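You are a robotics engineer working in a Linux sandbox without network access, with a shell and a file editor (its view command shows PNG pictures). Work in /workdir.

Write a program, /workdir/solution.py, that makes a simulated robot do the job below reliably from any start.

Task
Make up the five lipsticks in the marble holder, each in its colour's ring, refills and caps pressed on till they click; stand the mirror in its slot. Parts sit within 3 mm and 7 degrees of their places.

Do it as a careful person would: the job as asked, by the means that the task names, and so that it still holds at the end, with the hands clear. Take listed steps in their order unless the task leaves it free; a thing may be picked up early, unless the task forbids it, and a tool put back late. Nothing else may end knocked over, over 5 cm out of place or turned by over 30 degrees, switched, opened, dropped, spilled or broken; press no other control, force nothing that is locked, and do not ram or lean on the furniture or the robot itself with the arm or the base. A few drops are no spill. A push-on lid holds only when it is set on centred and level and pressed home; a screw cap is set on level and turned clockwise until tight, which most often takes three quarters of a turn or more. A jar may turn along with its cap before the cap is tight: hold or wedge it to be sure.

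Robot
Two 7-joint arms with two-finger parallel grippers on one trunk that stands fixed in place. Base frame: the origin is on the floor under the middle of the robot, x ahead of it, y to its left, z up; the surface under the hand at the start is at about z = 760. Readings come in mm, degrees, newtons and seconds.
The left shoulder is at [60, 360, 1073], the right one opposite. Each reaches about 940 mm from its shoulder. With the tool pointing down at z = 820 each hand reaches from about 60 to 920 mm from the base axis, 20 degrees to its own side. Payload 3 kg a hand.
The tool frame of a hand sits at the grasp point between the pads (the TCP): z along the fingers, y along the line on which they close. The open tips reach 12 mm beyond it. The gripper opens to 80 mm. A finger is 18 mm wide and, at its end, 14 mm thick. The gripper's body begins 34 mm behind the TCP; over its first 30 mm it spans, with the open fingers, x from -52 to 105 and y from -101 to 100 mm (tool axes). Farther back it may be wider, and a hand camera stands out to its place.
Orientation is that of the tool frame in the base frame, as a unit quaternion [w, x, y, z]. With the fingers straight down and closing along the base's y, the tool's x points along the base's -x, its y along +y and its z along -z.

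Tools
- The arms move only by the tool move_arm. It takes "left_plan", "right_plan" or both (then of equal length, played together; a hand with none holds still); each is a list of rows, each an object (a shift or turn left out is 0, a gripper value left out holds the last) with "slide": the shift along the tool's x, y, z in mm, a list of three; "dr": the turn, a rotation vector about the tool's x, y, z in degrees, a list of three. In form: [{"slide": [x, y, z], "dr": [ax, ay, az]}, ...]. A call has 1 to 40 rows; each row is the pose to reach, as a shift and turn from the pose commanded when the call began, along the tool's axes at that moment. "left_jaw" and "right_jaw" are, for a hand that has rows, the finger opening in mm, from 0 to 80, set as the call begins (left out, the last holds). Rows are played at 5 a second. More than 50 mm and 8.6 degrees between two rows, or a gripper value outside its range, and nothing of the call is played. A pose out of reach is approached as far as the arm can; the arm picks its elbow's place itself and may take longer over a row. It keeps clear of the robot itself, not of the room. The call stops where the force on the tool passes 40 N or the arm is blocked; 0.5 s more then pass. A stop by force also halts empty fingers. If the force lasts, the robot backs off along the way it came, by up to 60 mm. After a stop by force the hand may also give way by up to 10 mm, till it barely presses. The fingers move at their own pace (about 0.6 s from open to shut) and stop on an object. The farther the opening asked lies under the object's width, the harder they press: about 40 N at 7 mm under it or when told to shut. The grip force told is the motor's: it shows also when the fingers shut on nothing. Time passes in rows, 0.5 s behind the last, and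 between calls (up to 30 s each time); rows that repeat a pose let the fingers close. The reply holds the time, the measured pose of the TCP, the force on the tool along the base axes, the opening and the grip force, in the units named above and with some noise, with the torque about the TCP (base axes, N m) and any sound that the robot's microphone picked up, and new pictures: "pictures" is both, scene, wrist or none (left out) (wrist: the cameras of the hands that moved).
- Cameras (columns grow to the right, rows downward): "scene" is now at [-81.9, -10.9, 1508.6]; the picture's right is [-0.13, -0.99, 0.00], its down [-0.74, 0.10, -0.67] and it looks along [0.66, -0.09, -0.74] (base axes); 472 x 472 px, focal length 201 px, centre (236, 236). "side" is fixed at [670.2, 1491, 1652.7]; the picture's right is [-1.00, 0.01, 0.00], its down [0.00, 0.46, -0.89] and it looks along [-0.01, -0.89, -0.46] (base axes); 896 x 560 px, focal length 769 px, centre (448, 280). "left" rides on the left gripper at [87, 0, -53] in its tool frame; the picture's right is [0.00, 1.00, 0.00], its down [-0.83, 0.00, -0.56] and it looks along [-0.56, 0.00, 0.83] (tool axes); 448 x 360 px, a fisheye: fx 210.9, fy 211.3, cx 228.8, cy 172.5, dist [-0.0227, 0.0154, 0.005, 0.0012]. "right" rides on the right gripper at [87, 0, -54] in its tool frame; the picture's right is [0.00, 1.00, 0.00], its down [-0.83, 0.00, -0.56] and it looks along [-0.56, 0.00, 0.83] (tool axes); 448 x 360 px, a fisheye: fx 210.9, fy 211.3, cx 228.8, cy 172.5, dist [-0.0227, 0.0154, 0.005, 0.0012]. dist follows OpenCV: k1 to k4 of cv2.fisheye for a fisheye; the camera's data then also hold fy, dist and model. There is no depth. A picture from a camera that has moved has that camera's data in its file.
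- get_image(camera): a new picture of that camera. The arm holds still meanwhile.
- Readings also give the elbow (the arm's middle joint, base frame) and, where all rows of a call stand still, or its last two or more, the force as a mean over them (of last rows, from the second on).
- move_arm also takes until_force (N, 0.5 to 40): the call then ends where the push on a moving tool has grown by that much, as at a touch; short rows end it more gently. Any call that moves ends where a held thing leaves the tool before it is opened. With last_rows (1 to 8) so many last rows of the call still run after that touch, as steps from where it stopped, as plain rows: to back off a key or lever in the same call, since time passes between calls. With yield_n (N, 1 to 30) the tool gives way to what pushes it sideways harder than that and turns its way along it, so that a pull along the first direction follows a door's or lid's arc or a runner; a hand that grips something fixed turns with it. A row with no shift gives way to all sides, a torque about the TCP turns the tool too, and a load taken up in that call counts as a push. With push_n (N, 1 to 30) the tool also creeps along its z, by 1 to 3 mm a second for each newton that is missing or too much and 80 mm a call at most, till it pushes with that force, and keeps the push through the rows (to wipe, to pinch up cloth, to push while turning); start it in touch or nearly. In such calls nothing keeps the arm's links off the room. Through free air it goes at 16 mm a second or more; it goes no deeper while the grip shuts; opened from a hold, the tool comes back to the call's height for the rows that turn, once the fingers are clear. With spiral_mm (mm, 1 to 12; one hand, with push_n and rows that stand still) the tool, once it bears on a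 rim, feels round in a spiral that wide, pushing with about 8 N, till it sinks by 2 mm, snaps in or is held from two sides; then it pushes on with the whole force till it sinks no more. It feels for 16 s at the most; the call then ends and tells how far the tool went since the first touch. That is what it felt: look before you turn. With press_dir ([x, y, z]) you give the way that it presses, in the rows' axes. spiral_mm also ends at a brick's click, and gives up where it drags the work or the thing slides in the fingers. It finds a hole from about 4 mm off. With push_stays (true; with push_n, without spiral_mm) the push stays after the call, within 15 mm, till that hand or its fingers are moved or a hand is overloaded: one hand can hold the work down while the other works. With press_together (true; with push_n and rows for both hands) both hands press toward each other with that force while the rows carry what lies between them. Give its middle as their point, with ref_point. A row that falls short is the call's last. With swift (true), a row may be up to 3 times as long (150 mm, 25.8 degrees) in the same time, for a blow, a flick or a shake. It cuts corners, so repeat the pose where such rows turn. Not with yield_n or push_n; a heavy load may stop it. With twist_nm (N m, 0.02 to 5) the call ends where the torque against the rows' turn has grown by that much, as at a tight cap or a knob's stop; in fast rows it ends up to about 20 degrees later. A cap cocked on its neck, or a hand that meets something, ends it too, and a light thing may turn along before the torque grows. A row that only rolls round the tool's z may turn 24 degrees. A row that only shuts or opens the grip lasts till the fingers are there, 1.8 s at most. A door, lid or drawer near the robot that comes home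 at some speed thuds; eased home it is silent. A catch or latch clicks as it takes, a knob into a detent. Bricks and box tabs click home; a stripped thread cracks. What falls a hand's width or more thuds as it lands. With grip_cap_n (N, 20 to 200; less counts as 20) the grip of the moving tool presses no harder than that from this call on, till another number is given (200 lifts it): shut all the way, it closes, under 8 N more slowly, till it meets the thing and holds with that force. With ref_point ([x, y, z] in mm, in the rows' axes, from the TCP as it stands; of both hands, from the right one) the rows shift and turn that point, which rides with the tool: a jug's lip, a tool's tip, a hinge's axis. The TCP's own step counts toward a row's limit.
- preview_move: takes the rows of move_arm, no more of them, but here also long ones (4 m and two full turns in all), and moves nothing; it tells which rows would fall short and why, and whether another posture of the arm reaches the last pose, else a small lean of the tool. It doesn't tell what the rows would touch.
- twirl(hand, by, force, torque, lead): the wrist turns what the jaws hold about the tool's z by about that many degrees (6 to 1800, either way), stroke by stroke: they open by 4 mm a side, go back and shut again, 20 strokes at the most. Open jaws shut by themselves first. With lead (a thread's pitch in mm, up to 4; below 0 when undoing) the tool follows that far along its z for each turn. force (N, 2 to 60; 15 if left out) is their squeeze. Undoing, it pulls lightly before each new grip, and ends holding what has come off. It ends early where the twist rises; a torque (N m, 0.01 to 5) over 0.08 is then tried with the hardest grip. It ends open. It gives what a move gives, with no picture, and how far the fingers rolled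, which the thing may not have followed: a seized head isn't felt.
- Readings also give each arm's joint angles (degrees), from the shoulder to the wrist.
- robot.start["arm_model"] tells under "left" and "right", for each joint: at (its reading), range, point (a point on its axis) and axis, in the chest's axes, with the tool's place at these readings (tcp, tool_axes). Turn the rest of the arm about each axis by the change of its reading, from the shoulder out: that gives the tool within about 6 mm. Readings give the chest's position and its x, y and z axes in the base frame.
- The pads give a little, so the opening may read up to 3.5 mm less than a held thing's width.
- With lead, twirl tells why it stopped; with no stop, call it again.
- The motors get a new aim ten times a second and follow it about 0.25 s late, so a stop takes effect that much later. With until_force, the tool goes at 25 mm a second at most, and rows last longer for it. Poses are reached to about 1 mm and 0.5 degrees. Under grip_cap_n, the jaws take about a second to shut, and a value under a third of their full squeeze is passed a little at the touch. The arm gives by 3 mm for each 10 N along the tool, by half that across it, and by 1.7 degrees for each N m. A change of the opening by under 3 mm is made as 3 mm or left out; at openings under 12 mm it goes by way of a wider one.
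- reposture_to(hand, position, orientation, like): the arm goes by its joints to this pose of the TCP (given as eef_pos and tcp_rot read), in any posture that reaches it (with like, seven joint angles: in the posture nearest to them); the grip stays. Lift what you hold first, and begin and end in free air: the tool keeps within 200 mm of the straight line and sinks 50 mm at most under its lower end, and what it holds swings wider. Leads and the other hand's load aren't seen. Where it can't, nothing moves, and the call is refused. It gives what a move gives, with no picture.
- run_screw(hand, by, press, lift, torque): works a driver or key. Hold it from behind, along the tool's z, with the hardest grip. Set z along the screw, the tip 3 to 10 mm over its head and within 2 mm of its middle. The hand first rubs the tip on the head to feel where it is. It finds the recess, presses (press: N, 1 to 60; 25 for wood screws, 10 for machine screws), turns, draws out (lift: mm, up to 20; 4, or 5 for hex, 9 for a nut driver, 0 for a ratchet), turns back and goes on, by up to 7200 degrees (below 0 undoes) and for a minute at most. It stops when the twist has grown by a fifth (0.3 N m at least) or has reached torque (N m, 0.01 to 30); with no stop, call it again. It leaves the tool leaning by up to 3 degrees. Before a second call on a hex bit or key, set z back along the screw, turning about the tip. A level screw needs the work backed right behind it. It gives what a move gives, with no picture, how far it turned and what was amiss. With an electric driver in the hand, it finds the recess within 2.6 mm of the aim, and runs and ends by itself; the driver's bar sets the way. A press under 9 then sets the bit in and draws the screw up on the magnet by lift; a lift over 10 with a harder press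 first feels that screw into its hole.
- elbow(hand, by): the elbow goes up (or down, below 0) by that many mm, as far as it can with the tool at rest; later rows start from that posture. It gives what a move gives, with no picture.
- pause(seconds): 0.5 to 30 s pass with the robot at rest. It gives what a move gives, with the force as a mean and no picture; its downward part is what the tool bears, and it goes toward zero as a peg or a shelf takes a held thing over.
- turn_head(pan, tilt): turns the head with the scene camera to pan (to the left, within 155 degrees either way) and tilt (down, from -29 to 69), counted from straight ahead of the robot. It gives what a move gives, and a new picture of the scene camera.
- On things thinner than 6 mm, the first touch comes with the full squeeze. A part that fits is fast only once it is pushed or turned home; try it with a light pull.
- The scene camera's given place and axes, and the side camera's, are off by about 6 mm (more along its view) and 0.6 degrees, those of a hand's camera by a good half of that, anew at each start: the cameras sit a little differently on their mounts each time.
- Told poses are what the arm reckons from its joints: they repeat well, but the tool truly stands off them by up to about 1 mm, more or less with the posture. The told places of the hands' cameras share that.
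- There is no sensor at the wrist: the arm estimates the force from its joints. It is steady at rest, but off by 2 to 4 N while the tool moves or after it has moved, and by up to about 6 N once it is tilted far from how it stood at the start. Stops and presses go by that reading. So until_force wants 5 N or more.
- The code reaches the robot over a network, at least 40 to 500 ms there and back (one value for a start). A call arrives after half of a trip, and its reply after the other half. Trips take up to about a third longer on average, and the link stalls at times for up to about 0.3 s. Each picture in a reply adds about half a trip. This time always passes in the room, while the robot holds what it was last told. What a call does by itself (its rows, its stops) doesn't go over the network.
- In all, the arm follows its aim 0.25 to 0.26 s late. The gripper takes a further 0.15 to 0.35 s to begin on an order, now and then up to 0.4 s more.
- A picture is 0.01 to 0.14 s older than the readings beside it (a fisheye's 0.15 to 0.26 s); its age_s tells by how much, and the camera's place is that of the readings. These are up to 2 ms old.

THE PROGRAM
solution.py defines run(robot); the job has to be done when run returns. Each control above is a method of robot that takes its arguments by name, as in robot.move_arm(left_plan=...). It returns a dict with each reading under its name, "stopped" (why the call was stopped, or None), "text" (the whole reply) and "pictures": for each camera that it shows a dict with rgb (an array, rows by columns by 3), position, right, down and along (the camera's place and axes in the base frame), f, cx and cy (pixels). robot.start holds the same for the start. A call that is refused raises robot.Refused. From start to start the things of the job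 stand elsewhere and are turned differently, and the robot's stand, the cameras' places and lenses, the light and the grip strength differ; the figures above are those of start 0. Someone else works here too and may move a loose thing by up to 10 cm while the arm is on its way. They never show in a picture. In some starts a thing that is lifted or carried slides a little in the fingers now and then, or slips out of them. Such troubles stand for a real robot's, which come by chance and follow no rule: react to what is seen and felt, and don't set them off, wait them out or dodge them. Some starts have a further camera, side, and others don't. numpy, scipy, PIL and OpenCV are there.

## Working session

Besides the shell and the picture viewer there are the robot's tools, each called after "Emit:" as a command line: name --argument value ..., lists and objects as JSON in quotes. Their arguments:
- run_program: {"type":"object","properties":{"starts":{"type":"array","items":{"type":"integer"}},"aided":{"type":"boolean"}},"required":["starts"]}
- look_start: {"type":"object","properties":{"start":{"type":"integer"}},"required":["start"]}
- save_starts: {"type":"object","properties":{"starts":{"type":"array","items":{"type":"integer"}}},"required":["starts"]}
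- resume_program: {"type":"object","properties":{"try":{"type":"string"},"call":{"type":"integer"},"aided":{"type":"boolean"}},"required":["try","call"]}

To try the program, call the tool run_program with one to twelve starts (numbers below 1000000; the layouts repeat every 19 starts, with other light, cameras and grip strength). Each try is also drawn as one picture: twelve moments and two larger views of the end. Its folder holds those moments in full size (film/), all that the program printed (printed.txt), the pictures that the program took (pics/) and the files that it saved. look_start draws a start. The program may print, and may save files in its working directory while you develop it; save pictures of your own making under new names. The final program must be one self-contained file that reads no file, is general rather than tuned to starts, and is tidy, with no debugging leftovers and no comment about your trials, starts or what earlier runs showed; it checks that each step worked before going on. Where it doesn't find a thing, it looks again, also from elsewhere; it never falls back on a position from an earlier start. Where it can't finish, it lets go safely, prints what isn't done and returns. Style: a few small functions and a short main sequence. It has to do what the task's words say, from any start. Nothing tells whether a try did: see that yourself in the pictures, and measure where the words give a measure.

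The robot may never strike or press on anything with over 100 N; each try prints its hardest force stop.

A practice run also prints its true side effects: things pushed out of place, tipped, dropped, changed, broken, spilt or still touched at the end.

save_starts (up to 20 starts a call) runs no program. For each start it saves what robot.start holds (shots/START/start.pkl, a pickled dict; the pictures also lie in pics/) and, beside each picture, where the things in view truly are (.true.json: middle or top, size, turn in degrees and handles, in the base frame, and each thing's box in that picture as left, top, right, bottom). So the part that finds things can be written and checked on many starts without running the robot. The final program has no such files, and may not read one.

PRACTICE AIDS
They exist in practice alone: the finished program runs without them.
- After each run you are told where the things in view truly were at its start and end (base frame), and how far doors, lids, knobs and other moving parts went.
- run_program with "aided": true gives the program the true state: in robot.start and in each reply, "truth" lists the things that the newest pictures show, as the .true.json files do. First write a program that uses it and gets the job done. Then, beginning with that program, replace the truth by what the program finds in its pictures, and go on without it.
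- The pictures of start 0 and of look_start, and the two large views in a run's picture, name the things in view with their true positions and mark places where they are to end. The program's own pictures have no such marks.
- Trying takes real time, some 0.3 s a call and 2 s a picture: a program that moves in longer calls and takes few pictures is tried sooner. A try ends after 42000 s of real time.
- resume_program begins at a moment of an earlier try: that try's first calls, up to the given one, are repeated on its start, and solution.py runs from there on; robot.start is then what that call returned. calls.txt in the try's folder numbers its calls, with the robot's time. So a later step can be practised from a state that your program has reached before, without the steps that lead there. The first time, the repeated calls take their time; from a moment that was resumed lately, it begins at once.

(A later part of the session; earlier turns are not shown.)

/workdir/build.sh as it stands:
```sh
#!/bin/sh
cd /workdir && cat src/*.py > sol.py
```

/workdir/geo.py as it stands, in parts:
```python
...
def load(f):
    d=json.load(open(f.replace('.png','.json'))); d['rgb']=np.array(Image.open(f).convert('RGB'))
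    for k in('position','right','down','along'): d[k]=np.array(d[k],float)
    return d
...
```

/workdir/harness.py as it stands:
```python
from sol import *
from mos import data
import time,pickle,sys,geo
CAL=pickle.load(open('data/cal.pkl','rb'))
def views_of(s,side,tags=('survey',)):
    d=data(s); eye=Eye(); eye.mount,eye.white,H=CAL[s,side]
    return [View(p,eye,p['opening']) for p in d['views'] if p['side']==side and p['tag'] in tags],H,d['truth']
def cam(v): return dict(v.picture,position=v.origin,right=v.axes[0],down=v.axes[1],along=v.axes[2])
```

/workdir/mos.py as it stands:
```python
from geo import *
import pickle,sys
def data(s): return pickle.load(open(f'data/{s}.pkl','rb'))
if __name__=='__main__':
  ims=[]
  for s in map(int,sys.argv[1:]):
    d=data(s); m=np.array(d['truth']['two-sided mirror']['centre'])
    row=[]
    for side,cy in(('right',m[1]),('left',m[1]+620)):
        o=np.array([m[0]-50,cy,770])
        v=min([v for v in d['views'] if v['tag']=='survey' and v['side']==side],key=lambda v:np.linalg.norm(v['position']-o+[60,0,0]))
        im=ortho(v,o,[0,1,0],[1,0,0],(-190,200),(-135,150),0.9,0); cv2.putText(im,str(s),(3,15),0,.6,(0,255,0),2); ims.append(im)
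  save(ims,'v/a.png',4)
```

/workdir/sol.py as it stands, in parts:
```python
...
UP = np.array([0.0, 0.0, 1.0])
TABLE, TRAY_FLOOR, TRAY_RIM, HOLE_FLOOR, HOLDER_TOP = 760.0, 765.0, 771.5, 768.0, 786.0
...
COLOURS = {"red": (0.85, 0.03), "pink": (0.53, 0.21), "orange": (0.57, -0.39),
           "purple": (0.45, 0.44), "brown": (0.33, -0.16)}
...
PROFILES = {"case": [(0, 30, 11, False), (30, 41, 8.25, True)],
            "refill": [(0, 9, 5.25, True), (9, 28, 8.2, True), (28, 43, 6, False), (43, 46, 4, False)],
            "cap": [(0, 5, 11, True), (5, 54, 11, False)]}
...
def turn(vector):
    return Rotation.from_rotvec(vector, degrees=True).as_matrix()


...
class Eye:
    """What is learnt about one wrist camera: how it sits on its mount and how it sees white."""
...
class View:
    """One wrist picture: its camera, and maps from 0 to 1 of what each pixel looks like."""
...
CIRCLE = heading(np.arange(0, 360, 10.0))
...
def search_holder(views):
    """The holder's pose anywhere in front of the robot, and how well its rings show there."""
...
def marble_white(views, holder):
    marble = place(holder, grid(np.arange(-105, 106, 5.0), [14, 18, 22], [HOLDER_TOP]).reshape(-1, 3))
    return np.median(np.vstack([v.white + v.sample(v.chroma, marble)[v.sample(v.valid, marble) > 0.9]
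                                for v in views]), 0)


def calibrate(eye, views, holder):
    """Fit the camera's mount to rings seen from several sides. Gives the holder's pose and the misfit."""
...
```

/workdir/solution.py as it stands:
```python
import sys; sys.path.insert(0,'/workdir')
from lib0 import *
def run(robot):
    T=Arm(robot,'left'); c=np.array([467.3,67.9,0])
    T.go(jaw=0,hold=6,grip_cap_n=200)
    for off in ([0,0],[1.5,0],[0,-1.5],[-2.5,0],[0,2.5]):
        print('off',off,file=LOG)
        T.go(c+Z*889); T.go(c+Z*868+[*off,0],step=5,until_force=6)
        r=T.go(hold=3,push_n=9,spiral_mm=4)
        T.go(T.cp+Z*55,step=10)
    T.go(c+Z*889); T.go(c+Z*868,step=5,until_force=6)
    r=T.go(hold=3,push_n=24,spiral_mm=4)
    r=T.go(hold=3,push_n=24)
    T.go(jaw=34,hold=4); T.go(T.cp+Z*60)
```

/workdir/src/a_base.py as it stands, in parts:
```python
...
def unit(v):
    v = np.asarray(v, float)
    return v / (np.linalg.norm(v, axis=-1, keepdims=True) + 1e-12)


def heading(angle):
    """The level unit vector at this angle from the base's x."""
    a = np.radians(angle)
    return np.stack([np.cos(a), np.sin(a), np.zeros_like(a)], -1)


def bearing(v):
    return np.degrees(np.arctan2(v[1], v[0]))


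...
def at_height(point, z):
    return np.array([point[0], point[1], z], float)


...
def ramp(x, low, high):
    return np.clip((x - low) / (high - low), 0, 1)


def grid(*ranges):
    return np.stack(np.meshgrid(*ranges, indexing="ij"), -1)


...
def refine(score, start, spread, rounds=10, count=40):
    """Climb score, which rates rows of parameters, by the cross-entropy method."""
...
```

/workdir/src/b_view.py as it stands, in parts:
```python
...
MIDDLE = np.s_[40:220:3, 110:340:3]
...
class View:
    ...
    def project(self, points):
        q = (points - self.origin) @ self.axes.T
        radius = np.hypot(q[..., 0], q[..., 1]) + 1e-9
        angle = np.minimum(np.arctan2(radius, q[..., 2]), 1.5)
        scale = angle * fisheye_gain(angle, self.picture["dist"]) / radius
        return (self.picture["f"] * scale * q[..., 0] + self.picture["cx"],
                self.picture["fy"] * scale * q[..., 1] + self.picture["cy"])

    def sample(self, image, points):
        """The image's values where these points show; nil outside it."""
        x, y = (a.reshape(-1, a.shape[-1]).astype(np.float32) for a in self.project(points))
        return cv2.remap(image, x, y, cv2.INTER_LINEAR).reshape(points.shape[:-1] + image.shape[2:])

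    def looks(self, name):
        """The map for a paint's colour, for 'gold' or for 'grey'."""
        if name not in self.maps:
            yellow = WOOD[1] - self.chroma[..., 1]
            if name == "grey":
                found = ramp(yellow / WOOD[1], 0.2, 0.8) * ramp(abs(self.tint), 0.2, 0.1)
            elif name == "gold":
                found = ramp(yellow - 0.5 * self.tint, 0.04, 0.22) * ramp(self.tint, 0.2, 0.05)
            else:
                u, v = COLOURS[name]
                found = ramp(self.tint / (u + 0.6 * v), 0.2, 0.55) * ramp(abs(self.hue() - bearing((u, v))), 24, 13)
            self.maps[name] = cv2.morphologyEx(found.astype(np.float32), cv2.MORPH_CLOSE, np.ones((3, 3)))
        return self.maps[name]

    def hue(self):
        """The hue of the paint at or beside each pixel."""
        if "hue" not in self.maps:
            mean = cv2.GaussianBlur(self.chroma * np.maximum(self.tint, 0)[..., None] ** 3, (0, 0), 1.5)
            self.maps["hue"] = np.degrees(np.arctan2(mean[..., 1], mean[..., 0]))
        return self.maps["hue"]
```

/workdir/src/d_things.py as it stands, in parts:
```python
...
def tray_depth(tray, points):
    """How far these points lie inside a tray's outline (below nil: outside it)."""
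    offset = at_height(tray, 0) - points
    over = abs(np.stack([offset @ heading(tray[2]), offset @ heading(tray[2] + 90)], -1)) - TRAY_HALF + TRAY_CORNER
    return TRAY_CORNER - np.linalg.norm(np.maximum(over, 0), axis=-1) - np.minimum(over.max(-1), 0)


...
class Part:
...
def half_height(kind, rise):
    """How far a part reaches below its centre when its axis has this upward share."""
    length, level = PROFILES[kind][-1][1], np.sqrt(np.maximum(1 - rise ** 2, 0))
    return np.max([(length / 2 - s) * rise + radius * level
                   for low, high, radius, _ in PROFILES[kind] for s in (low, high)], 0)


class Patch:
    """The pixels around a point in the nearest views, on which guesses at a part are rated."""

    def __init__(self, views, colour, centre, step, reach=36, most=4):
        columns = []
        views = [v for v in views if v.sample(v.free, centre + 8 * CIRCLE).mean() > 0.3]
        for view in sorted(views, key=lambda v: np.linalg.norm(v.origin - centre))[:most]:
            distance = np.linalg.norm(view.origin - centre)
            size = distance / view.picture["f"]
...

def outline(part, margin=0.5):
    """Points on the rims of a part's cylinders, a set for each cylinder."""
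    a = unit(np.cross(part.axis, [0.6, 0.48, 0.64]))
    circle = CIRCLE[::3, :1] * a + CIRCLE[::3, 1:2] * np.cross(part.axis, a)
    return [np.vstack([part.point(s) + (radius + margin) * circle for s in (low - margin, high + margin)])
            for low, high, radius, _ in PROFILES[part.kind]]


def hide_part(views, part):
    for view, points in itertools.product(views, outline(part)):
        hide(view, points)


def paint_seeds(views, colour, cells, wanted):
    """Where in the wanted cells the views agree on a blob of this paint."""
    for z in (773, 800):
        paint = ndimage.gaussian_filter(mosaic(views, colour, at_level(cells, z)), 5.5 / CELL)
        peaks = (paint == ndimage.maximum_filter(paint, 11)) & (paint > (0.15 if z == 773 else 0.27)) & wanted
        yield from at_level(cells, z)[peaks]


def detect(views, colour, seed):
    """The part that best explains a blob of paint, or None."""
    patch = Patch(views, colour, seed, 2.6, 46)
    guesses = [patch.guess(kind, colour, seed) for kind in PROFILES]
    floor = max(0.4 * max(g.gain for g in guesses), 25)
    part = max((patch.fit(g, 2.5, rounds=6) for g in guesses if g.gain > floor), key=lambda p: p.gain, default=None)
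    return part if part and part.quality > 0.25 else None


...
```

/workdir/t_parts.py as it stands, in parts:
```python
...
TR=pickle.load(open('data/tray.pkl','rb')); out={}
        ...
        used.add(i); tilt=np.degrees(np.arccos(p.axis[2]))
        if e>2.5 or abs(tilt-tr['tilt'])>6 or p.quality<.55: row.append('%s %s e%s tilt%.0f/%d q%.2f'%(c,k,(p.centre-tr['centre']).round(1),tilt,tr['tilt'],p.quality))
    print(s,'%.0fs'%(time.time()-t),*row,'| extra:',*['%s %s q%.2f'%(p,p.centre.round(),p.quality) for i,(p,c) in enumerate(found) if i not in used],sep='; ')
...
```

View /workdir/v/a.png

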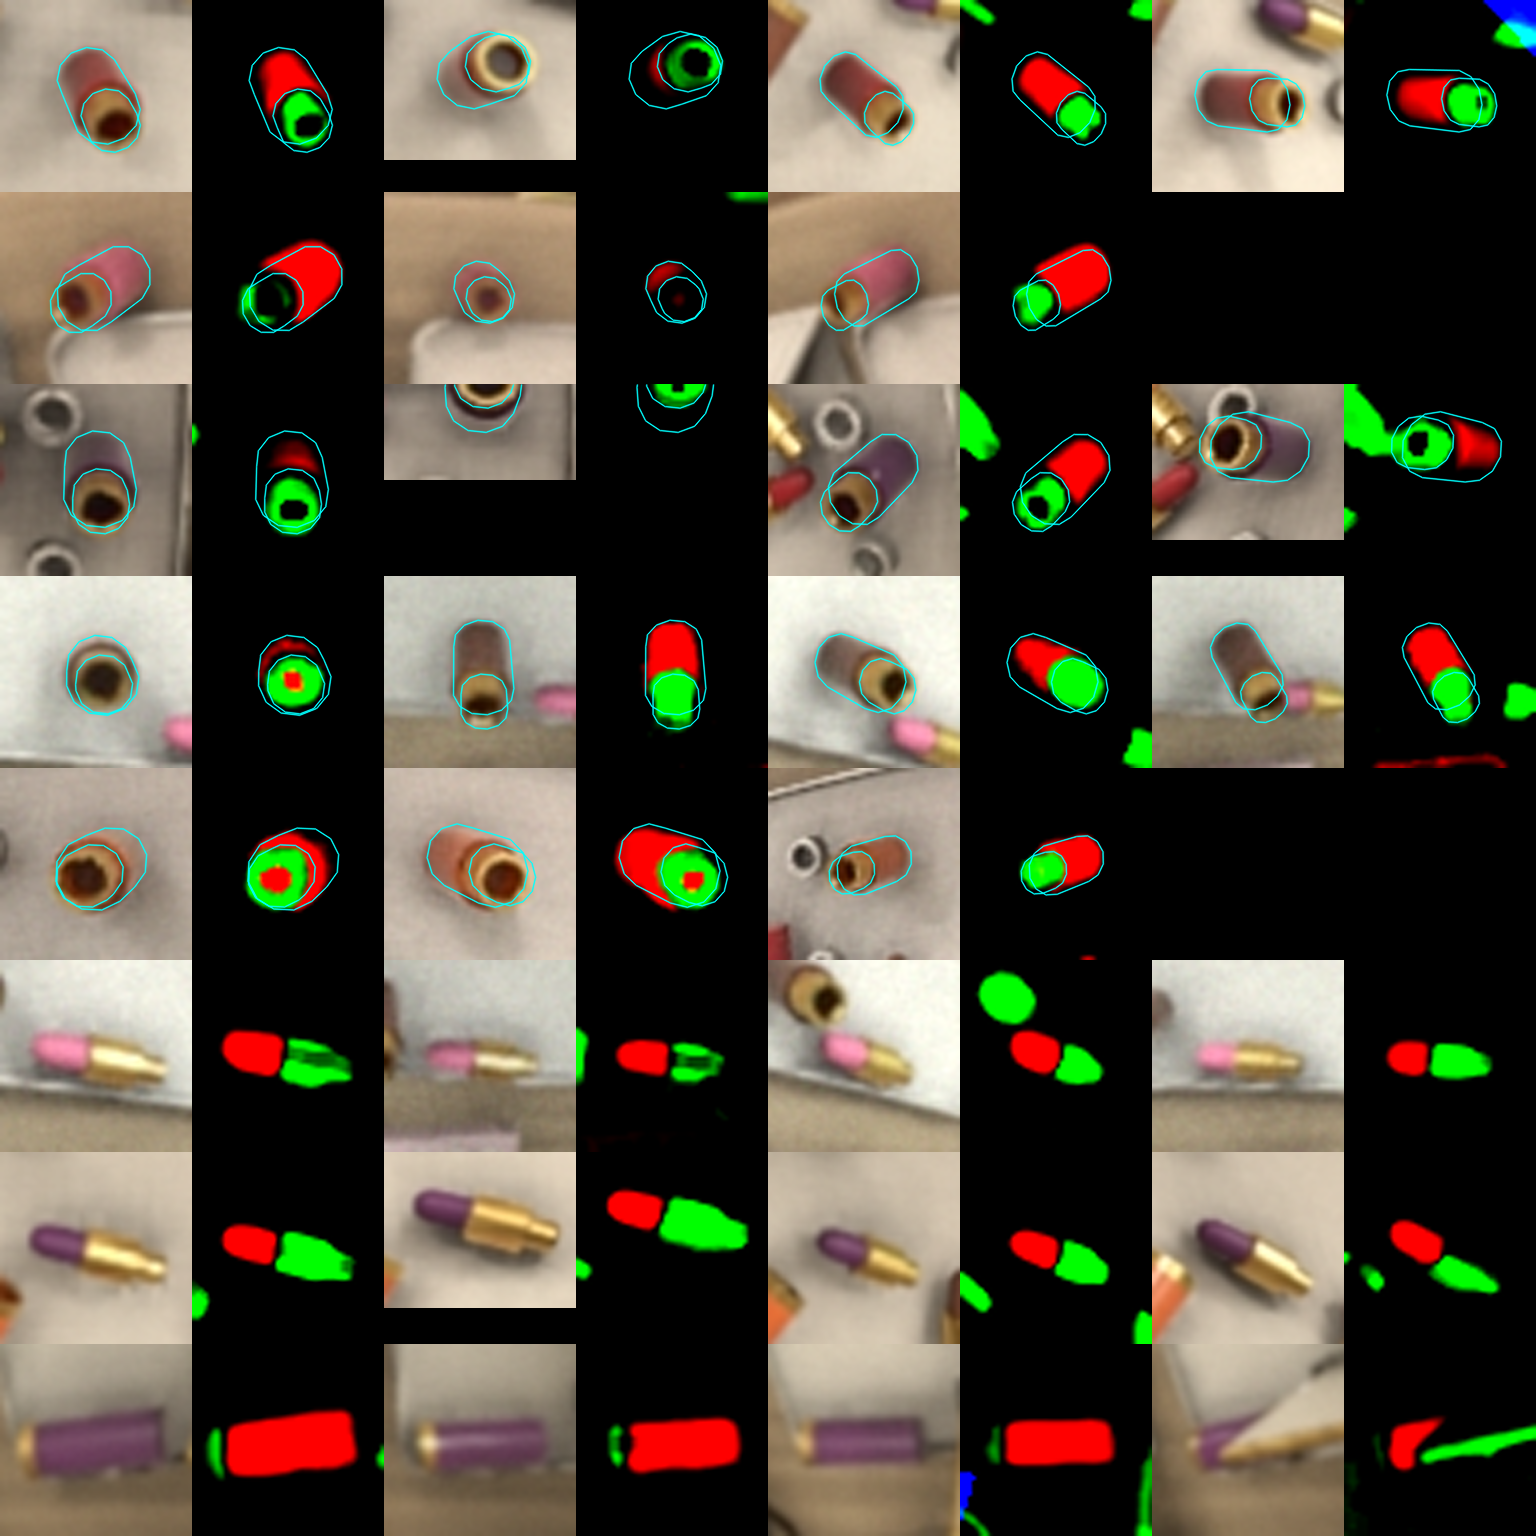

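```bash
cd /workdir && python3 - <<'E'
s=open('/workdir/src/d_things.py').read()
i=s.index('class Patch'); j=s.index('def outline')
s=s[:i]+'''def floor_at(trays, points):
    return TABLE + (TRAY_FLOOR - TABLE) * np.any([tray_depth(tray, points) > 0 for tray in trays], 0)


class Patch:
    """The pixels around a point in the nearest views, on which guesses at a part are rated."""

    def __init__(self, views, colour, centre, step, reach=36, most=4):
        columns = []
        views = [v for v in views if v.sample(v.free, centre + 14 * CIRCLE).mean() > 0.4]
        for view in sorted(views, key=lambda v: np.linalg.norm(v.origin - centre))[:most]:
            size = np.linalg.norm(view.origin - centre) / view.picture["f"]
            stride, (x, y), half = max(1, round(step / size)), view.project(centre), 1.25 * reach / size
            box = np.s_[max(int(y - half), 0):int(y + half):stride, max(int(x - half), 0):int(x + half):stride]
            rays = view.eye.rays[box] @ view.axes
            keep = (np.linalg.norm(np.cross(rays, centre - view.origin), axis=-1) < reach) & (view.free[box] > 0)
            count, blend = keep.sum(), 0.6 * view.blend(colour)[box][keep]
            columns.append(np.c_[rays[keep], np.tile(view.origin - centre, (count, 1)), view.chroma[box][keep],
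                                 np.maximum(view.looks(colour)[box][keep], blend),
                                 np.maximum(view.looks("gold")[box][keep], blend),
                                 np.full(count, stride ** 2 * size / min(len(views), most))])
        data = np.vstack(columns or [np.zeros((0, 11))]).astype(np.float32)
        self.centre, self.blur = centre, np.float32(step)
        self.rays, self.origins, self.chroma = data[:, :3], data[:, 3:6], data[:, 6:8]
        self.paint, self.gold, self.weight = data[:, 8:].T

    def cover(self, kind, centres, axes, grown=0):
        """For each guess and pixel, how much of the pixel shows the part's paint and how much its gold."""
        rays, origins, length = self.rays, self.origins, PROFILES[kind][-1][1]
        axes = axes.astype(np.float32)
        base = (centres - self.centre - axes * length / 2).astype(np.float32)
        cos = axes @ rays.T
        sin = np.sqrt(1.000001 - np.minimum(cos * cos, 1))
        side = abs(np.cross(base, axes) @ rays.T - axes @ np.cross(rays, origins).T) / sin
        along = ((base @ rays.T - (origins * rays).sum(1)) * cos
                 - (base * axes).sum(1)[:, None] + axes @ origins.T) / sin
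        inside = {False: -99, True: -99}
        for low, high, radius, is_gold in PROFILES[kind]:
            bulge = np.sqrt(np.maximum((radius + grown) ** 2 - side * side, 0)) * abs(cos)
            ends = bulge + ((high - low) / 2 + grown) * sin - abs(along - (high + low) / 2 * sin)
            inside[is_gold] = np.maximum(inside[is_gold], np.minimum(radius + grown - side, ends))
        paint, gold = (np.clip(0.5 + inside[k] / self.blur, 0, 1) for k in (False, True))
        both, gold_in_front = np.maximum(paint + gold - 1, 0), (cos > 0) == PROFILES[kind][0][3]
        return paint - both * gold_in_front, gold - both * ~gold_in_front

    def gain(self, kind, centres, axes):
        """The area that looks as each guess would have it, less the area that doesn't."""
        paint, gold = self.cover(kind, centres, axes)
        return paint @ (self.weight * (2 * self.paint - 0.9)) + gold @ (self.weight * (2 * self.gold - 0.85))

    def rated(self, part):
        """The part with its gain, and with a quality up to 1: paint and gold in place, and no paint around."""
        pose = part.kind, part.centre[None], part.axis[None]
        paint, gold = (share[0] * self.weight for share in self.cover(*pose))
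        around = (sum(self.cover(*pose, 6)) - sum(self.cover(*pose, 3)))[0] * self.weight
        quality = (paint @ self.paint / (paint.sum() + 10) + gold @ self.gold / (gold.sum() + 10)
                   - around @ self.paint / (around.sum() + 10)) / 2
        return replace(part, gain=float(self.gain(*pose)[0]), quality=float(quality))

    def fit_resting(self, part, trays, spread, rounds=7):
        """Refine a guess that stands upright or lies flat."""
        def poses(rows):
            axes = heading(rows[:, 2]) if abs(part.axis[2]) < 0.7 else np.sign(part.axis[2]) * UP + 0 * rows
            return rows * [1, 1, 0] + (floor + half_height(part.kind, axes[:, 2]))[:, None] * UP, axes
        floor = floor_at(trays, part.centre)
        row, _ = refine(lambda rows: self.gain(part.kind, *poses(rows)), [*part.centre[:2], bearing(part.axis)],
                        [spread, spread, 3 * spread], rounds, 24)
        centres, axes = poses(row[None])
        return self.rated(replace(part, centre=centres[0], axis=axes[0]))

    def fit_free(self, part, spread, rounds=10):
        """Refine a guess in all directions."""
        row, _ = refine(lambda rows: self.gain(part.kind, rows[:, :3], unit(rows[:, 3:])),
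                        [*part.centre, *part.axis * 20], [spread] * 6, rounds, 36)
        return self.rated(replace(part, centre=row[:3], axis=unit(row[3:])))

    def fit(self, part, trays):
        """Refine a guess: upright or flat, unless it clearly leans on something."""
        resting = self.fit_resting(part, trays, 1.2)
        free = self.fit_free(resting, 2)
        low = free.centre[2] - half_height(free.kind, free.axis[2])
        leans = 0.2 < abs(free.axis[2]) < 0.97 and abs(low - 763) < 7 and free.gain > 1.2 * resting.gain
        return free if leans else resting

    def guess(self, kind, colour, seed, trays):
        """The best rough pose, lying or standing, that puts the part's paint near the seed."""
        length = PROFILES[kind][-1][1]
        painted = np.array([piece[:2] for piece in PROFILES[kind] if not piece[3]])
        shifts = length / 2 - np.linspace(painted.min() + 7, painted.max() - 7, 3)
        level = np.repeat(heading(np.arange(0, 360, 20.0)), 3, 0)
        axes = np.vstack([level, np.repeat([UP, -UP], 25, 0)])
        offsets = np.vstack([level * np.tile(shifts, 18)[:, None],
                             np.tile(grid(*[np.arange(-8, 9, 4)] * 2, [0]).reshape(-1, 3), (2, 1))])
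        centres = at_height(seed, floor_at(trays, seed)) + offsets + half_height(kind, axes[:, 2])[:, None] * UP
        gains = self.gain(kind, centres, axes)
        return Part(kind, colour, centres[gains.argmax()], axes[gains.argmax()], gains.max())

    def paint_chroma(self, part):
        paint = self.cover(part.kind, part.centre[None], part.axis[None], -1)[0][0] * self.paint > 0.7
        return np.median(self.chroma[paint], 0) if paint.any() else np.zeros(2)


'''+s[j:]
i=s.index('def detect')
s=s[:i]+'''def detect(views, colour, seed, trays):
    """The part that best explains a blob of paint, or None."""
    patch = Patch(views, colour, seed, 2.6, 46)
    guesses = [patch.guess(kind, colour, seed, trays) for kind in PROFILES]
    least = max(0.4 * max(g.gain for g in guesses), 25)
    part = max((patch.fit_resting(g, trays, 2.5, 6) for g in guesses if g.gain > least),
               key=lambda p: p.gain, default=None)
    return part if part and part.quality > 0.4 else None


def find_parts(views, cells, wanted, trays):
    """All parts in the wanted cells, clearest first, each with the chroma of its paint."""
    found = []
    for _ in range(3):
        guesses = [detect(views, colour, seed, trays) for colour in COLOURS
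                   for seed in paint_seeds(views, colour, cells, wanted)]
        before = len(found)
        for guess in sorted(filter(None, guesses), key=lambda g: -g.gain * g.quality):
            if Patch(views, guess.colour, guess.centre, 2.6).rated(guess).gain > 0.6 * guess.gain:
                patch = Patch(views, guess.colour, guess.centre, 1.5)
                part = patch.fit(guess, trays)
                if part.quality > 0.5:
                    found.append((part, patch.paint_chroma(part)))
                    hide_part(views, part)
        if len(found) == before:
            break
    return found
'''
open('/workdir/src/d_things.py','w').write(s)
s=open('/workdir/src/b_view.py').read()
s=s.replace('''    def hue(self):''','''    def blend(self, colour):
        """The map for what is neither this paint nor gold alone, but may be both, or a part's dark hollow."""
        if ("blend", colour) not in self.maps:
            hue = np.degrees(np.arctan2(self.chroma[..., 1], self.chroma[..., 0]))
            mixed = ramp(self.tint, 0.04, 0.12) * ramp(hue - bearing(COLOURS[colour]), 12, 2) * ramp(hue, -80, -65)
            self.maps["blend", colour] = np.maximum(mixed, ramp(np.median(self.light[MIDDLE]) - self.light, 0.7, 1.1))
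        return self.maps["blend", colour]

    def hue(self):''').replace("ramp(self.tint / (u + 0.6 * v), 0.2, 0.55)","ramp(self.tint / (u + 0.6 * v), 0.12, 0.55)")
open('/workdir/src/b_view.py','w').write(s)
s=open('/workdir/t_parts.py').read()
s=s.replace(">-110)",">-110,[TR[s,side]])").replace("p.quality<.55","p.quality<.65").replace("e>2.5","e>3")
open('/workdir/t_parts.py','w').write(s)
E
./build.sh; export OMP_NUM_THREADS=1 OPENBLAS_NUM_THREADS=1; python3 t_parts.py
```

```text
0; 9s; red case e[-0.1  0.4  0.5] tilt0/0 q0.59; purple case e[-1.1  0.1  0.5] tilt0/0 q0.54; brown case e[-0.3 -0.5  0.5] tilt0/0 q0.59; purple cap e[0.3 1.8 0. ] tilt90/90 q0.61; | extra:; brown cap [518. 154. 776.] q0.69; pink case [728. 117. 771.] q0.59
1; 7s; red case e[0.2 1.2 0.5] tilt0/0 q0.64; MISS brown lipstick case; | extra:; brown cap [458. 286. 776.] q0.76; pink case [680. 263. 771.] q0.57; brown refill [514. 428. 788.] q0.65
2; 8s; MISS purple lipstick case; MISS brown lipstick case; pink cap e[-3.2  1.6  0. ] tilt90/90 q0.67; purple cap e[0.4 2.1 0. ] tilt90/90 q0.62; | extra:; brown cap [527. 282. 776.] q0.81; pink case [679. 211. 771.] q0.57; brown refill [475. 301. 788.] q0.72; purple refill [ 502. -317.  788.] q0.62
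3; 9s; red case e[ 0.7 -1.2  0.5] tilt0/0 q0.63; purple case e[-1.5 -1.4  0.5] tilt0/0 q0.60; red cap e[ 3.2 -2.4  0. ] tilt90/90 q0.58; purple cap e[-0.9  0.4  0. ] tilt90/90 q0.59; | extra:; brown cap [523. 153. 776.] q0.81; pink case [678. 115. 771.] q0.58
4; 12s; MISS purple lipstick case; MISS brown lipstick case; | extra:; brown cap [531. 380. 771.] q0.85; pink case [782. 161. 771.] q0.57; brown refill [574. 194. 788.] q0.72; pink refill [757.  44. 768.] q0.51; purple refill [ 555. -358.  788.] q0.60
5; 9s; red case e[-0.7  0.9  0.5] tilt0/0 q0.62; purple case e[0.  0.7 0.5] tilt0/0 q0.62; MISS brown lipstick case; red cap e[0.8 2.5 0. ] tilt0/0 q0.58; | extra:; brown cap [416. 215. 776.] q0.81; pink case [630. 168. 771.] q0.56; brown refill [460. 378. 783.] q0.67
6; 10s; purple case e[0.7 0.9 0.5] tilt0/0 q0.58; purple cap e[0.4 1.1 0. ] tilt90/90 q0.62; | extra:; brown cap [582. 254. 776.] q0.74; pink case [731. 117. 771.] q0.55
7; 9s; red case e[-1.9 -0.5  0.5] tilt0/0 q0.63; MISS purple lipstick case; MISS brown lipstick case; purple cap e[1.1 4.7 0. ] tilt90/90 q0.58; | extra:; brown cap [400. 234. 776.] q0.82; pink case [629. 262. 771.] q0.57; brown refill [516. 335. 788.] q0.74; purple refill [ 500. -365.  788.] q0.60
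8; 12s; purple case e[-0.9 -0.5  0.5] tilt0/0 q0.57; MISS brown lipstick case; | extra:; brown cap [564. 326. 771.] q0.82; pink case [630. 110. 771.] q0.56; brown refill [390. 227. 788.] q0.70
9; 12s; pink case e[-1.3  1.8  0.5] tilt0/0 q0.65; purple case e[-0.   0.6  0.5] tilt0/0 q0.56; purple refill e[-3.  -0.9  0.2] tilt90/90 q0.78; | extra:; brown cap [775. 279. 776.] q0.73; pink case [877. 162. 771.] q0.59
10; 10s; red case e[1.4 0.6 0.5] tilt0/0 q0.61; orange case e[ 0.7  0.3 -7. ] tilt90/63 q0.62; MISS purple lipstick case; MISS brown lipstick case; | extra:; brown cap [405. 213. 771.] q0.80; pink case [680. 110. 771.] q0.57; brown refill [437. 143. 788.] q0.68; brown case [640. 239. 780.] q0.51
11; 11s; red case e[-2.1 -0.4  0.5] tilt0/0 q0.61; MISS brown lipstick case; | extra:; brown cap [626. 217. 776.] q0.68; pink case [828. 218. 771.] q0.57; brown refill [619. 407. 788.] q0.72
12; 10s; MISS purple lipstick case; MISS brown lipstick case; purple cap e[-0.3  3.7  0. ] tilt90/90 q0.55; | extra:; brown cap [552. 256. 776.] q0.66; pink case [730. 211. 771.] q0.56; orange refill [595. 254. 788.] q0.72; purple refill [ 579. -326.  788.] q0.63
13; 9s; MISS purple lipstick case; MISS brown lipstick case; red refill e[ 3.1 -1.2  0.2] tilt90/90 q0.77; red cap e[0.6 1.5 0. ] tilt0/0 q0.59; | extra:; brown cap [568. 219. 771.] q0.80; pink case [630. 212. 771.] q0.57; brown refill [447. 360. 788.] q0.74; purple refill [ 444. -241.  788.] q0.67
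14; 9s; purple cap e[-1.   0.9  0. ] tilt90/90 q0.64; | extra:; brown cap [576. 425. 776.] q0.70; pink case [680. 261. 771.] q0.59
15; 9s; MISS brown lipstick case; | extra:; brown cap [389. 320. 776.] q0.81; pink case [578. 213. 771.] q0.57; orange refill [370. 384. 788.] q0.51
16; 8s; | extra:; brown cap [554. 281. 776.] q0.83; pink case [729. 216. 771.] q0.56
17; 10s; pink case e[-0.  -0.4  0.5] tilt0/0 q0.62; purple case e[ 0.8 -0.3  0.5] tilt0/0 q0.57; | extra:; brown cap [405. 171. 776.] q0.76; pink case [630. 113. 771.] q0.56
18; 10s; pink case e[-0.8 -0.5  0.5] tilt0/0 q0.63; MISS brown lipstick case; pink refill e[-3.5  1.2  0.2] tilt90/90 q0.78; | extra:; brown cap [527. 198. 776.] q0.70; pink case [628. 118. 771.] q0.57; brown refill [355.  53. 783.] q0.74
```

```bash
cd /workdir && python3 - <<'E'
s=open('/workdir/src/d_things.py').read()
s=s.replace('''        axes = np.vstack([level, np.repeat([UP, -UP], 25, 0)])
''','''        axes = np.vstack([level, np.repeat([UP, -UP if kind == "cap" else UP], 25, 0)])
''')
s=s.replace('''            count, blend = keep.sum(), 0.6 * view.blend(colour)[box][keep]
            columns.append(np.c_[rays[keep], np.tile(view.origin - centre, (count, 1)), view.chroma[box][keep],
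                                 np.maximum(view.looks(colour)[box][keep], blend),
                                 np.maximum(view.looks("gold")[box][keep], blend),
                                 np.full(count, stride ** 2 * size / min(len(views), most))])
        data = np.vstack(columns or [np.zeros((0, 11))]).astype(np.float32)
''','''            maps = [image[box][keep] for image in (view.chroma, view.looks(colour), view.looks("gold"), view.blend(colour))]
            same = [*(view.origin - centre), stride ** 2 * size / min(len(views), most)]
            columns.append(np.column_stack([rays[keep], np.tile(same, (keep.sum(), 1)), *maps]))
        data = np.vstack(columns or [np.zeros((0, 12))]).astype(np.float32)
''').replace('''        self.rays, self.origins, self.chroma = data[:, :3], data[:, 3:6], data[:, 6:8]
        self.paint, self.gold, self.weight = data[:, 8:].T
''','''        self.rays, self.origins, self.weight, self.chroma = data[:, :3], data[:, 3:6], data[:, 6], data[:, 7:9]
        self.paint, self.gold, blend = data[:, 9:].T
        self.worth = [self.weight * (2 * np.maximum(share, 0.6 * blend) - 0.9) for share in (self.paint, self.gold)]
''').replace("return paint @ (self.weight * (2 * self.paint - 0.9)) + gold @ (self.weight * (2 * self.gold - 0.85))","return paint @ self.worth[0] + gold @ self.worth[1]")
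s=s.replace("        return replace(part, gain=float(self.gain(*pose)[0]), quality=float(quality))","        r= replace(part, gain=float(self.gain(*pose)[0]), quality=float(quality)); r.dbg=np.array([paint @ self.paint / (paint.sum() + 10), gold @ self.gold / (gold.sum() + 10),around @ self.paint / (around.sum() + 10),r.gain/(paint+gold).sum()]); return r")
s=s.replace("part.quality > 0.4 else","part.quality > 0.25 else").replace("if part.quality > 0.5:","if part.quality > 0.3:")
open('/workdir/src/d_things.py','w').write(s)
E
./build.sh; export OMP_NUM_THREADS=1 OPENBLAS_NUM_THREADS=1; python3 t_parts.py | grep -o -E "^[0-9]+; |MISS [a-z ]*" | tr '\n' ' '; cat > t_stats.py <<'E'
from harness import *
np.set_printoptions(suppress=True,linewidth=200)
F=pickle.load(open('data/found.pkl','rb')); R={}; X=[]; CH=[]
for s,found in F.items():
    T=data(s)['truth']; used=set()
    for n,tr in T.items():
        if 'holder' in n or 'mirror' in n: continue
        c,_,k=n.split(); e,i=min((np.linalg.norm(p.centre-tr['centre']),i) for i,(p,ch) in enumerate(found) if p.kind==k)
        if e>8: continue
        p=found[i][0]; used.add(i); d=p.centre-tr['centre']; up=abs(p.axis[2])>.7; a=np.array([1,0,0]) if up else p.axis
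        R.setdefault((k,up),[]).append([d@a,d@np.cross(UP,a),d[2],*p.dbg,p.quality,p.gain]); CH.append((c,found[i][1]))
    for i,(p,ch) in enumerate(found):
        if i not in used and not(p.kind=='cap' and p.quality>.55 and p.colour in('brown','orange')): X.append((s,str(p),p.centre.round(),p.dbg.round(2),round(p.quality,2),round(p.gain)))
for k,r in R.items():
    r=np.array(r); print(k,len(r)); 
    for f in(np.mean,np.std,np.min,np.max): print('   ',f.__name__,f(r,0).round(2))
for x in X[::2]: print(*x)
for c in COLOURS:
    a=np.array([ch for n,ch in CH if n==c]); h=np.degrees(np.arctan2(a[:,1],a[:,0])); m=np.hypot(*a.T); print(c,a.mean(0).round(2),np.percentile(h,[0,10,50,90,100]).round(),np.percentile(m,[0,10,50,90,100]).round(2))
E
python3 t_stats.py
```

```text
0;  1;  2;  3;  4;  5;  6;  7;  8;  9;  10;  MISS purple lipstick case 11;  12;  13;  14;  15;  MISS brown lipstick case 16;  17;  18;  ('case', np.True_) 89
    mean [ -0.14   0.     0.5    0.59   0.58   0.     0.55   0.59 244.49]
    std [ 1.01  0.8   0.    0.18  0.17  0.    0.17  0.13 82.52]
    min [-2.44 -1.4   0.5   0.21  0.18 -0.    0.21  0.33 89.73]
    max [  2.09   1.88   0.5    0.92   0.89   0.03   0.91   0.83 420.85]
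('refill', np.False_) 92
    mean [  0.54  -0.03   0.2    0.82   0.77   0.     0.81   0.8  325.93]
    std [ 1.18  0.88  0.    0.06  0.09  0.01  0.12  0.06 55.72]
    min [ -2.01  -1.82   0.2    0.67   0.55  -0.     0.42   0.63 174.06]
    max [  3.49   1.86   0.2    0.93   0.95   0.04   1.07   0.93 463.99]
('cap', np.False_) 74
    mean [  0.13  -0.01   0.     0.92   0.42   0.01   0.92   0.67 758.27]
    std [  1.58   0.82   0.     0.05   0.19   0.02   0.07   0.1  101.35]
    min [ -5.35  -1.93   0.     0.79   0.    -0.     0.71   0.42 510.54]
    max [  2.8    1.92   0.     0.98   0.79   0.09   1.04   0.83 966.16]
('cap', np.True_) 2
    mean [  0.72   2.     0.     0.83   0.01   0.     0.85   0.42 523.78]
    std [ 0.09  0.41  0.    0.01  0.01  0.    0.01  0.01 19.5 ]
    min [  0.63   1.6    0.     0.82   0.     0.     0.83   0.41 504.27]
    max [  0.81   2.41   0.     0.84   0.02   0.     0.86   0.43 543.28]
('refill', np.True_) 3
    mean [  0.33  -1.25   0.     0.82   0.48   0.     0.67   0.65 182.6 ]
    std [ 0.49  0.69  0.    0.02  0.05  0.    0.08  0.03 16.64]
    min [ -0.27  -2.22   0.     0.8    0.4    0.     0.56   0.6  160.75]
    max [  0.92  -0.68   0.     0.85   0.52   0.     0.74   0.68 201.09]
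('case', np.False_) 4
    mean [ -0.03  -0.18  -1.75   0.92   0.68   0.04   0.95   0.78 547.77]
    std [ 0.87  0.7   3.03  0.03  0.18  0.06  0.07  0.12 60.9 ]
    min [ -1.18  -0.99  -7.     0.89   0.39   0.     0.85   0.58 465.68]
    max [  0.93   0.82   0.     0.96   0.85   0.14   1.05   0.9  616.91]
0 pink case [728. 117. 771.] [0.93 0.   0.09 0.84] 0.42 424
2 pink case [680. 211. 771.] [0.92 0.   0.11 0.84] 0.4 431
4 pink case [782. 161. 771.] [0.92 0.01 0.08 0.8 ] 0.42 406
6 pink case [731. 117. 771.] [0.93 0.   0.13 0.81] 0.4 447
8 pink case [630. 110. 771.] [0.94 0.   0.12 0.81] 0.41 449
10 pink case [680. 110. 771.] [0.93 0.   0.11 0.8 ] 0.41 428
11 pink case [828. 218. 771.] [0.93 0.   0.1  0.83] 0.42 419
13 pink case [630. 212. 771.] [0.92 0.   0.1  0.87] 0.41 408
15 pink case [578. 213. 771.] [0.93 0.   0.13 0.82] 0.4 441
17 pink case [630. 113. 771.] [0.92 0.   0.11 0.81] 0.4 428
red [0.8  0.01] [-18.  -6.   2.   5.   6.] [0.53 0.61 0.84 0.94 1.03]
pink [0.5  0.17] [ 9. 11. 21. 24. 25.] [0.41 0.47 0.53 0.58 0.62]
orange [ 0.53 -0.37] [-40. -39. -35. -29. -27.] [0.45 0.5  0.66 0.78 0.82]
purple [0.39 0.36] [22. 36. 43. 46. 48.] [0.32 0.39 0.55 0.64 0.71]
brown [ 0.32 -0.16] [-40. -31. -26. -22. -18.] [0.24 0.26 0.38 0.44 0.49]/workdir/sol.py:466: RuntimeWarning: invalid value encountered in scalar divide
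  r= replace(part, gain=float(self.gain(*pose)[0]), quality=float(quality)); r.dbg=np.array([paint @ self.paint / (paint.sum() + 10), gold @ self.gold / (gold.sum() + 10),around @ self.paint / (around.sum() + 10),r.gain/(paint+gold).sum()]); return r
```

```bash
cd /workdir
cat > src/f_arm.py <<'E'


# ---------------------------------------------------------------- the arms

def attitude(yaw, lean=(0, 0)):
    """The tool's axes: fingers down but leaning toward the base's x and y; at yaw 0 the camera faces away."""
    return turn([lean[1], -lean[0], 0]) @ turn([0, 0, yaw]) @ np.diag([-1.0, 1, -1])


def yaw_and_lean(axes):
    z = axes[:, 2]
    lean = unit(z[:2]) * np.degrees(np.arctan2(np.hypot(z[0], z[1]), -z[2]))
    return -bearing(attitude(0, lean).T @ axes[:, 0]), lean


class Arm:
    """One arm, moved along straight lines, with its wrist camera."""

    def __init__(self, robot, side):
        self.robot, self.side, self.sign, self.eye = robot, side, 1 if side == "left" else -1, Eye()
        self.read(robot.start, True)

    def read(self, reply, resync):
        w, x, y, z = reply[f"{self.side}_tcp_rot"]
        self.reply, self.opening = reply, reply[f"{self.side}_opening"]
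        self.position = np.array(reply[f"{self.side}_eef_pos"], float)
        self.axes = Rotation.from_quat([x, y, z, w]).as_matrix()
        self.force = np.array(reply.get(f"{self.side}_mean force", reply[f"{self.side}_contact_force"]), float)
        if resync:
            self.aim, self.aim_axes = self.position, self.axes

    def wrist_turn(self, position, yaw):
        """The yaw in the middle of the wrist's range at a position, and how far this yaw is from it."""
        middle = bearing(position - [60, 360 * self.sign, 0]) - 45 * self.sign
        return middle, (yaw - middle + 180) % 360 - 180

    def path(self, start, end, step):
        """Poses from one pose to another, with the wrist turning the way that its range allows."""
        (yaw0, lean0), (yaw1, lean1) = yaw_and_lean(start[1]), yaw_and_lean(end[1])
        yaw0, yaw1 = sum(self.wrist_turn(start[0], yaw0)), sum(self.wrist_turn(end[0], yaw1))
        if abs((yaw1 - yaw0 + 180) % 360 - 180) < 8:
            yaw1 = yaw0 + (yaw1 - yaw0 + 180) % 360 - 180
        turned = np.hypot(yaw1 - yaw0, np.linalg.norm(lean1 - lean0))
        count = int(np.ceil(max(np.linalg.norm(end[0] - start[0]) / step, turned / 8, 1)))
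        return [(start[0] + t * (end[0] - start[0]), attitude(yaw0 + t * (yaw1 - yaw0), lean0 + t * (lean1 - lean0)))
                for t in np.arange(1, count + 1) / count]

    def rows(self, poses):
        return [{"slide": list(self.aim_axes.T @ (position - self.aim)),
                 "dr": list(Rotation.from_matrix(self.aim_axes.T @ axes).as_rotvec(degrees=True))}
                for position, axes in poses]

    def move(self, position=None, axes=None, step=35, hold=0, jaw=None, **options):
        """Go straight to a pose. True if nothing stopped the hand."""
        end = (self.aim if position is None else np.array(position, float), self.aim_axes if axes is None else axes)
        poses = self.path((self.aim, self.aim_axes), end, step) + [end] * hold
        if jaw is not None:
            options[f"{self.side}_jaw"] = float(np.clip(jaw, 0, 80))
        for first in range(0, len(poses), 40):
            chunk = poses[first:first + 40]
            reply = self.robot.move_arm(**{f"{self.side}_plan": self.rows(chunk)}, **options)
            self.aim, self.aim_axes = chunk[-1]
            self.read(reply, bool(reply["stopped"]))
            if np.linalg.norm(self.position - self.aim) > 3 + np.linalg.norm(self.force):
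                self.read(reply, True)
            if reply["stopped"]:
                return False
        return True

    def reaches(self, *poses):
        """Whether the arm can go through these poses from where it is."""
        stops = [(self.aim, self.aim_axes), *poses]
        path = [pose for a, b in zip(stops, stops[1:]) for pose in self.path(a, b, 45)[::-1][::3][::-1]]
        return "every row is in reach" in self.robot.preview_move(**{f"{self.side}_plan": self.rows(path)})["text"]

    def look(self, position=None, axes=None, jaw=None):
        self.move(position, axes, hold=2, jaw=jaw, pictures="wrist")
        return View(self.reply["pictures"][self.side], self.eye, self.opening)
E
cat > dev_tail.py <<'E'


# ---- development only
import pickle as _pickle, time as _time, traceback as _tb
np.set_printoptions(suppress=True, linewidth=200)
_LOG = open('log.txt', 'w')
def dbg(*a):
    print(*[np.round(x, 2) if isinstance(x, (np.ndarray, float, np.floating)) else x for x in a], file=_LOG, flush=True)
class _Spy:
    def __init__(s, robot): s._r = robot; s.start = robot.start; s.Refused = robot.Refused; s.n = 0; s.pics = []
    def __getattr__(s, name):
        def call(**k):
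            r = getattr(s._r, name)(**k); s.n += 1
            extra = [l for l in r['text'].split('\n') if l and not l.startswith(('left_', 'right_', 'chest', 'head', 'clock', 'left joints', 'right joints', 'pictures', 'stops so'))]
            o = {a: v for a, v in k.items() if 'plan' not in a and a != 'pictures'}
            line = [f'  #{s.n}', name if name != 'move_arm' else '', f"t{r.get('clock')}"]
            for side in ('left', 'right'):
                if (side + '_plan' in k or k.get('hand') == side) and side + '_eef_pos' in r:
                    line += [side[0], len(k.get(side + '_plan', [])), r[side + '_eef_pos'], 'F', r[side + '_contact_force'], 'w', r[side + '_opening'], r[side + '_finger_force'], 'q', np.round(r[side + '_joint angles']).astype(int)]
            for side, p in (r.get('pictures') or {}).items():
                s.pics.append(dict(p, side=side, call=s.n, opening=r.get(side + '_opening'), tcp=r.get(side + '_eef_pos'), rot=r.get(side + '_tcp_rot'))); line.append(f'pic{len(s.pics)-1}')
            dbg(*line, o or '', *[e[:260] for e in extra])
            return r
        return call
_run = run
STATE = {}
def run(robot):
    spy = _Spy(robot); t = _time.process_time()
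    try: _run(spy)
    except Exception:
        dbg(_tb.format_exc()); raise
    finally:
        dbg('cpu', _time.process_time() - t)
        _pickle.dump(dict(pics=spy.pics, state=STATE), open('dump.pkl', 'wb'))
E
cat > run.sh <<'E'
#!/bin/sh
cd /workdir && cat src/*.py > sol.py && printf '\n\ndef dbg(*a): pass\nSTATE = {}\n' >> sol.py && cat src/*.py ${1:-/dev/null} dev_tail.py > solution.py && python3 -c "import sol"
E
chmod +x run.sh; cat > tmp_main.py <<'E'


SURVEY = [(-40, 150, 980, 0), (-40, 330, 1010, 0), (70, 430, 1070, 0), (70, 250, 980, 0),
          (20, 270, 1000, -90), (60, 330, 1010, -170), (60, 150, 980, -170)]
def run(robot):
    arms=[Arm(robot,s) for s in('left','right')]
    for a in arms: a.move(at_height(a.position,1080)); a.move([480,a.sign*330,1080],attitude(0))
    holder=None
    for a in arms:
        if holder is None:
            holder,q=search_holder([a.look([540,0,1040])]); dbg(holder,q)
        c=at_height(holder,0)
        V=[a.look(c+UP*z,attitude(a.sign*y)) for z,y in((990,0),(890,30),(890,-50),(890,-130))]
        holder,m=calibrate(a.eye,V,holder); a.eye.white=marble_white(V[1:],holder)
        V=[View(v.picture,a.eye,80) for v in V]; holder,m=calibrate(a.eye,V,holder); dbg(holder,m,a.eye.mount)
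        STATE[a.side]=(a.eye.mount,a.eye.white,holder)
        a.move(c+UP*980)
        for x,y,z,yaw in SURVEY[::-1]:
            a.look(c+[x,a.sign*y,z],attitude(a.sign*yaw))
        a.move(c+[-40,a.sign*330,1080])
E
./run.sh tmp_main.py
```

```text
(no output)
```

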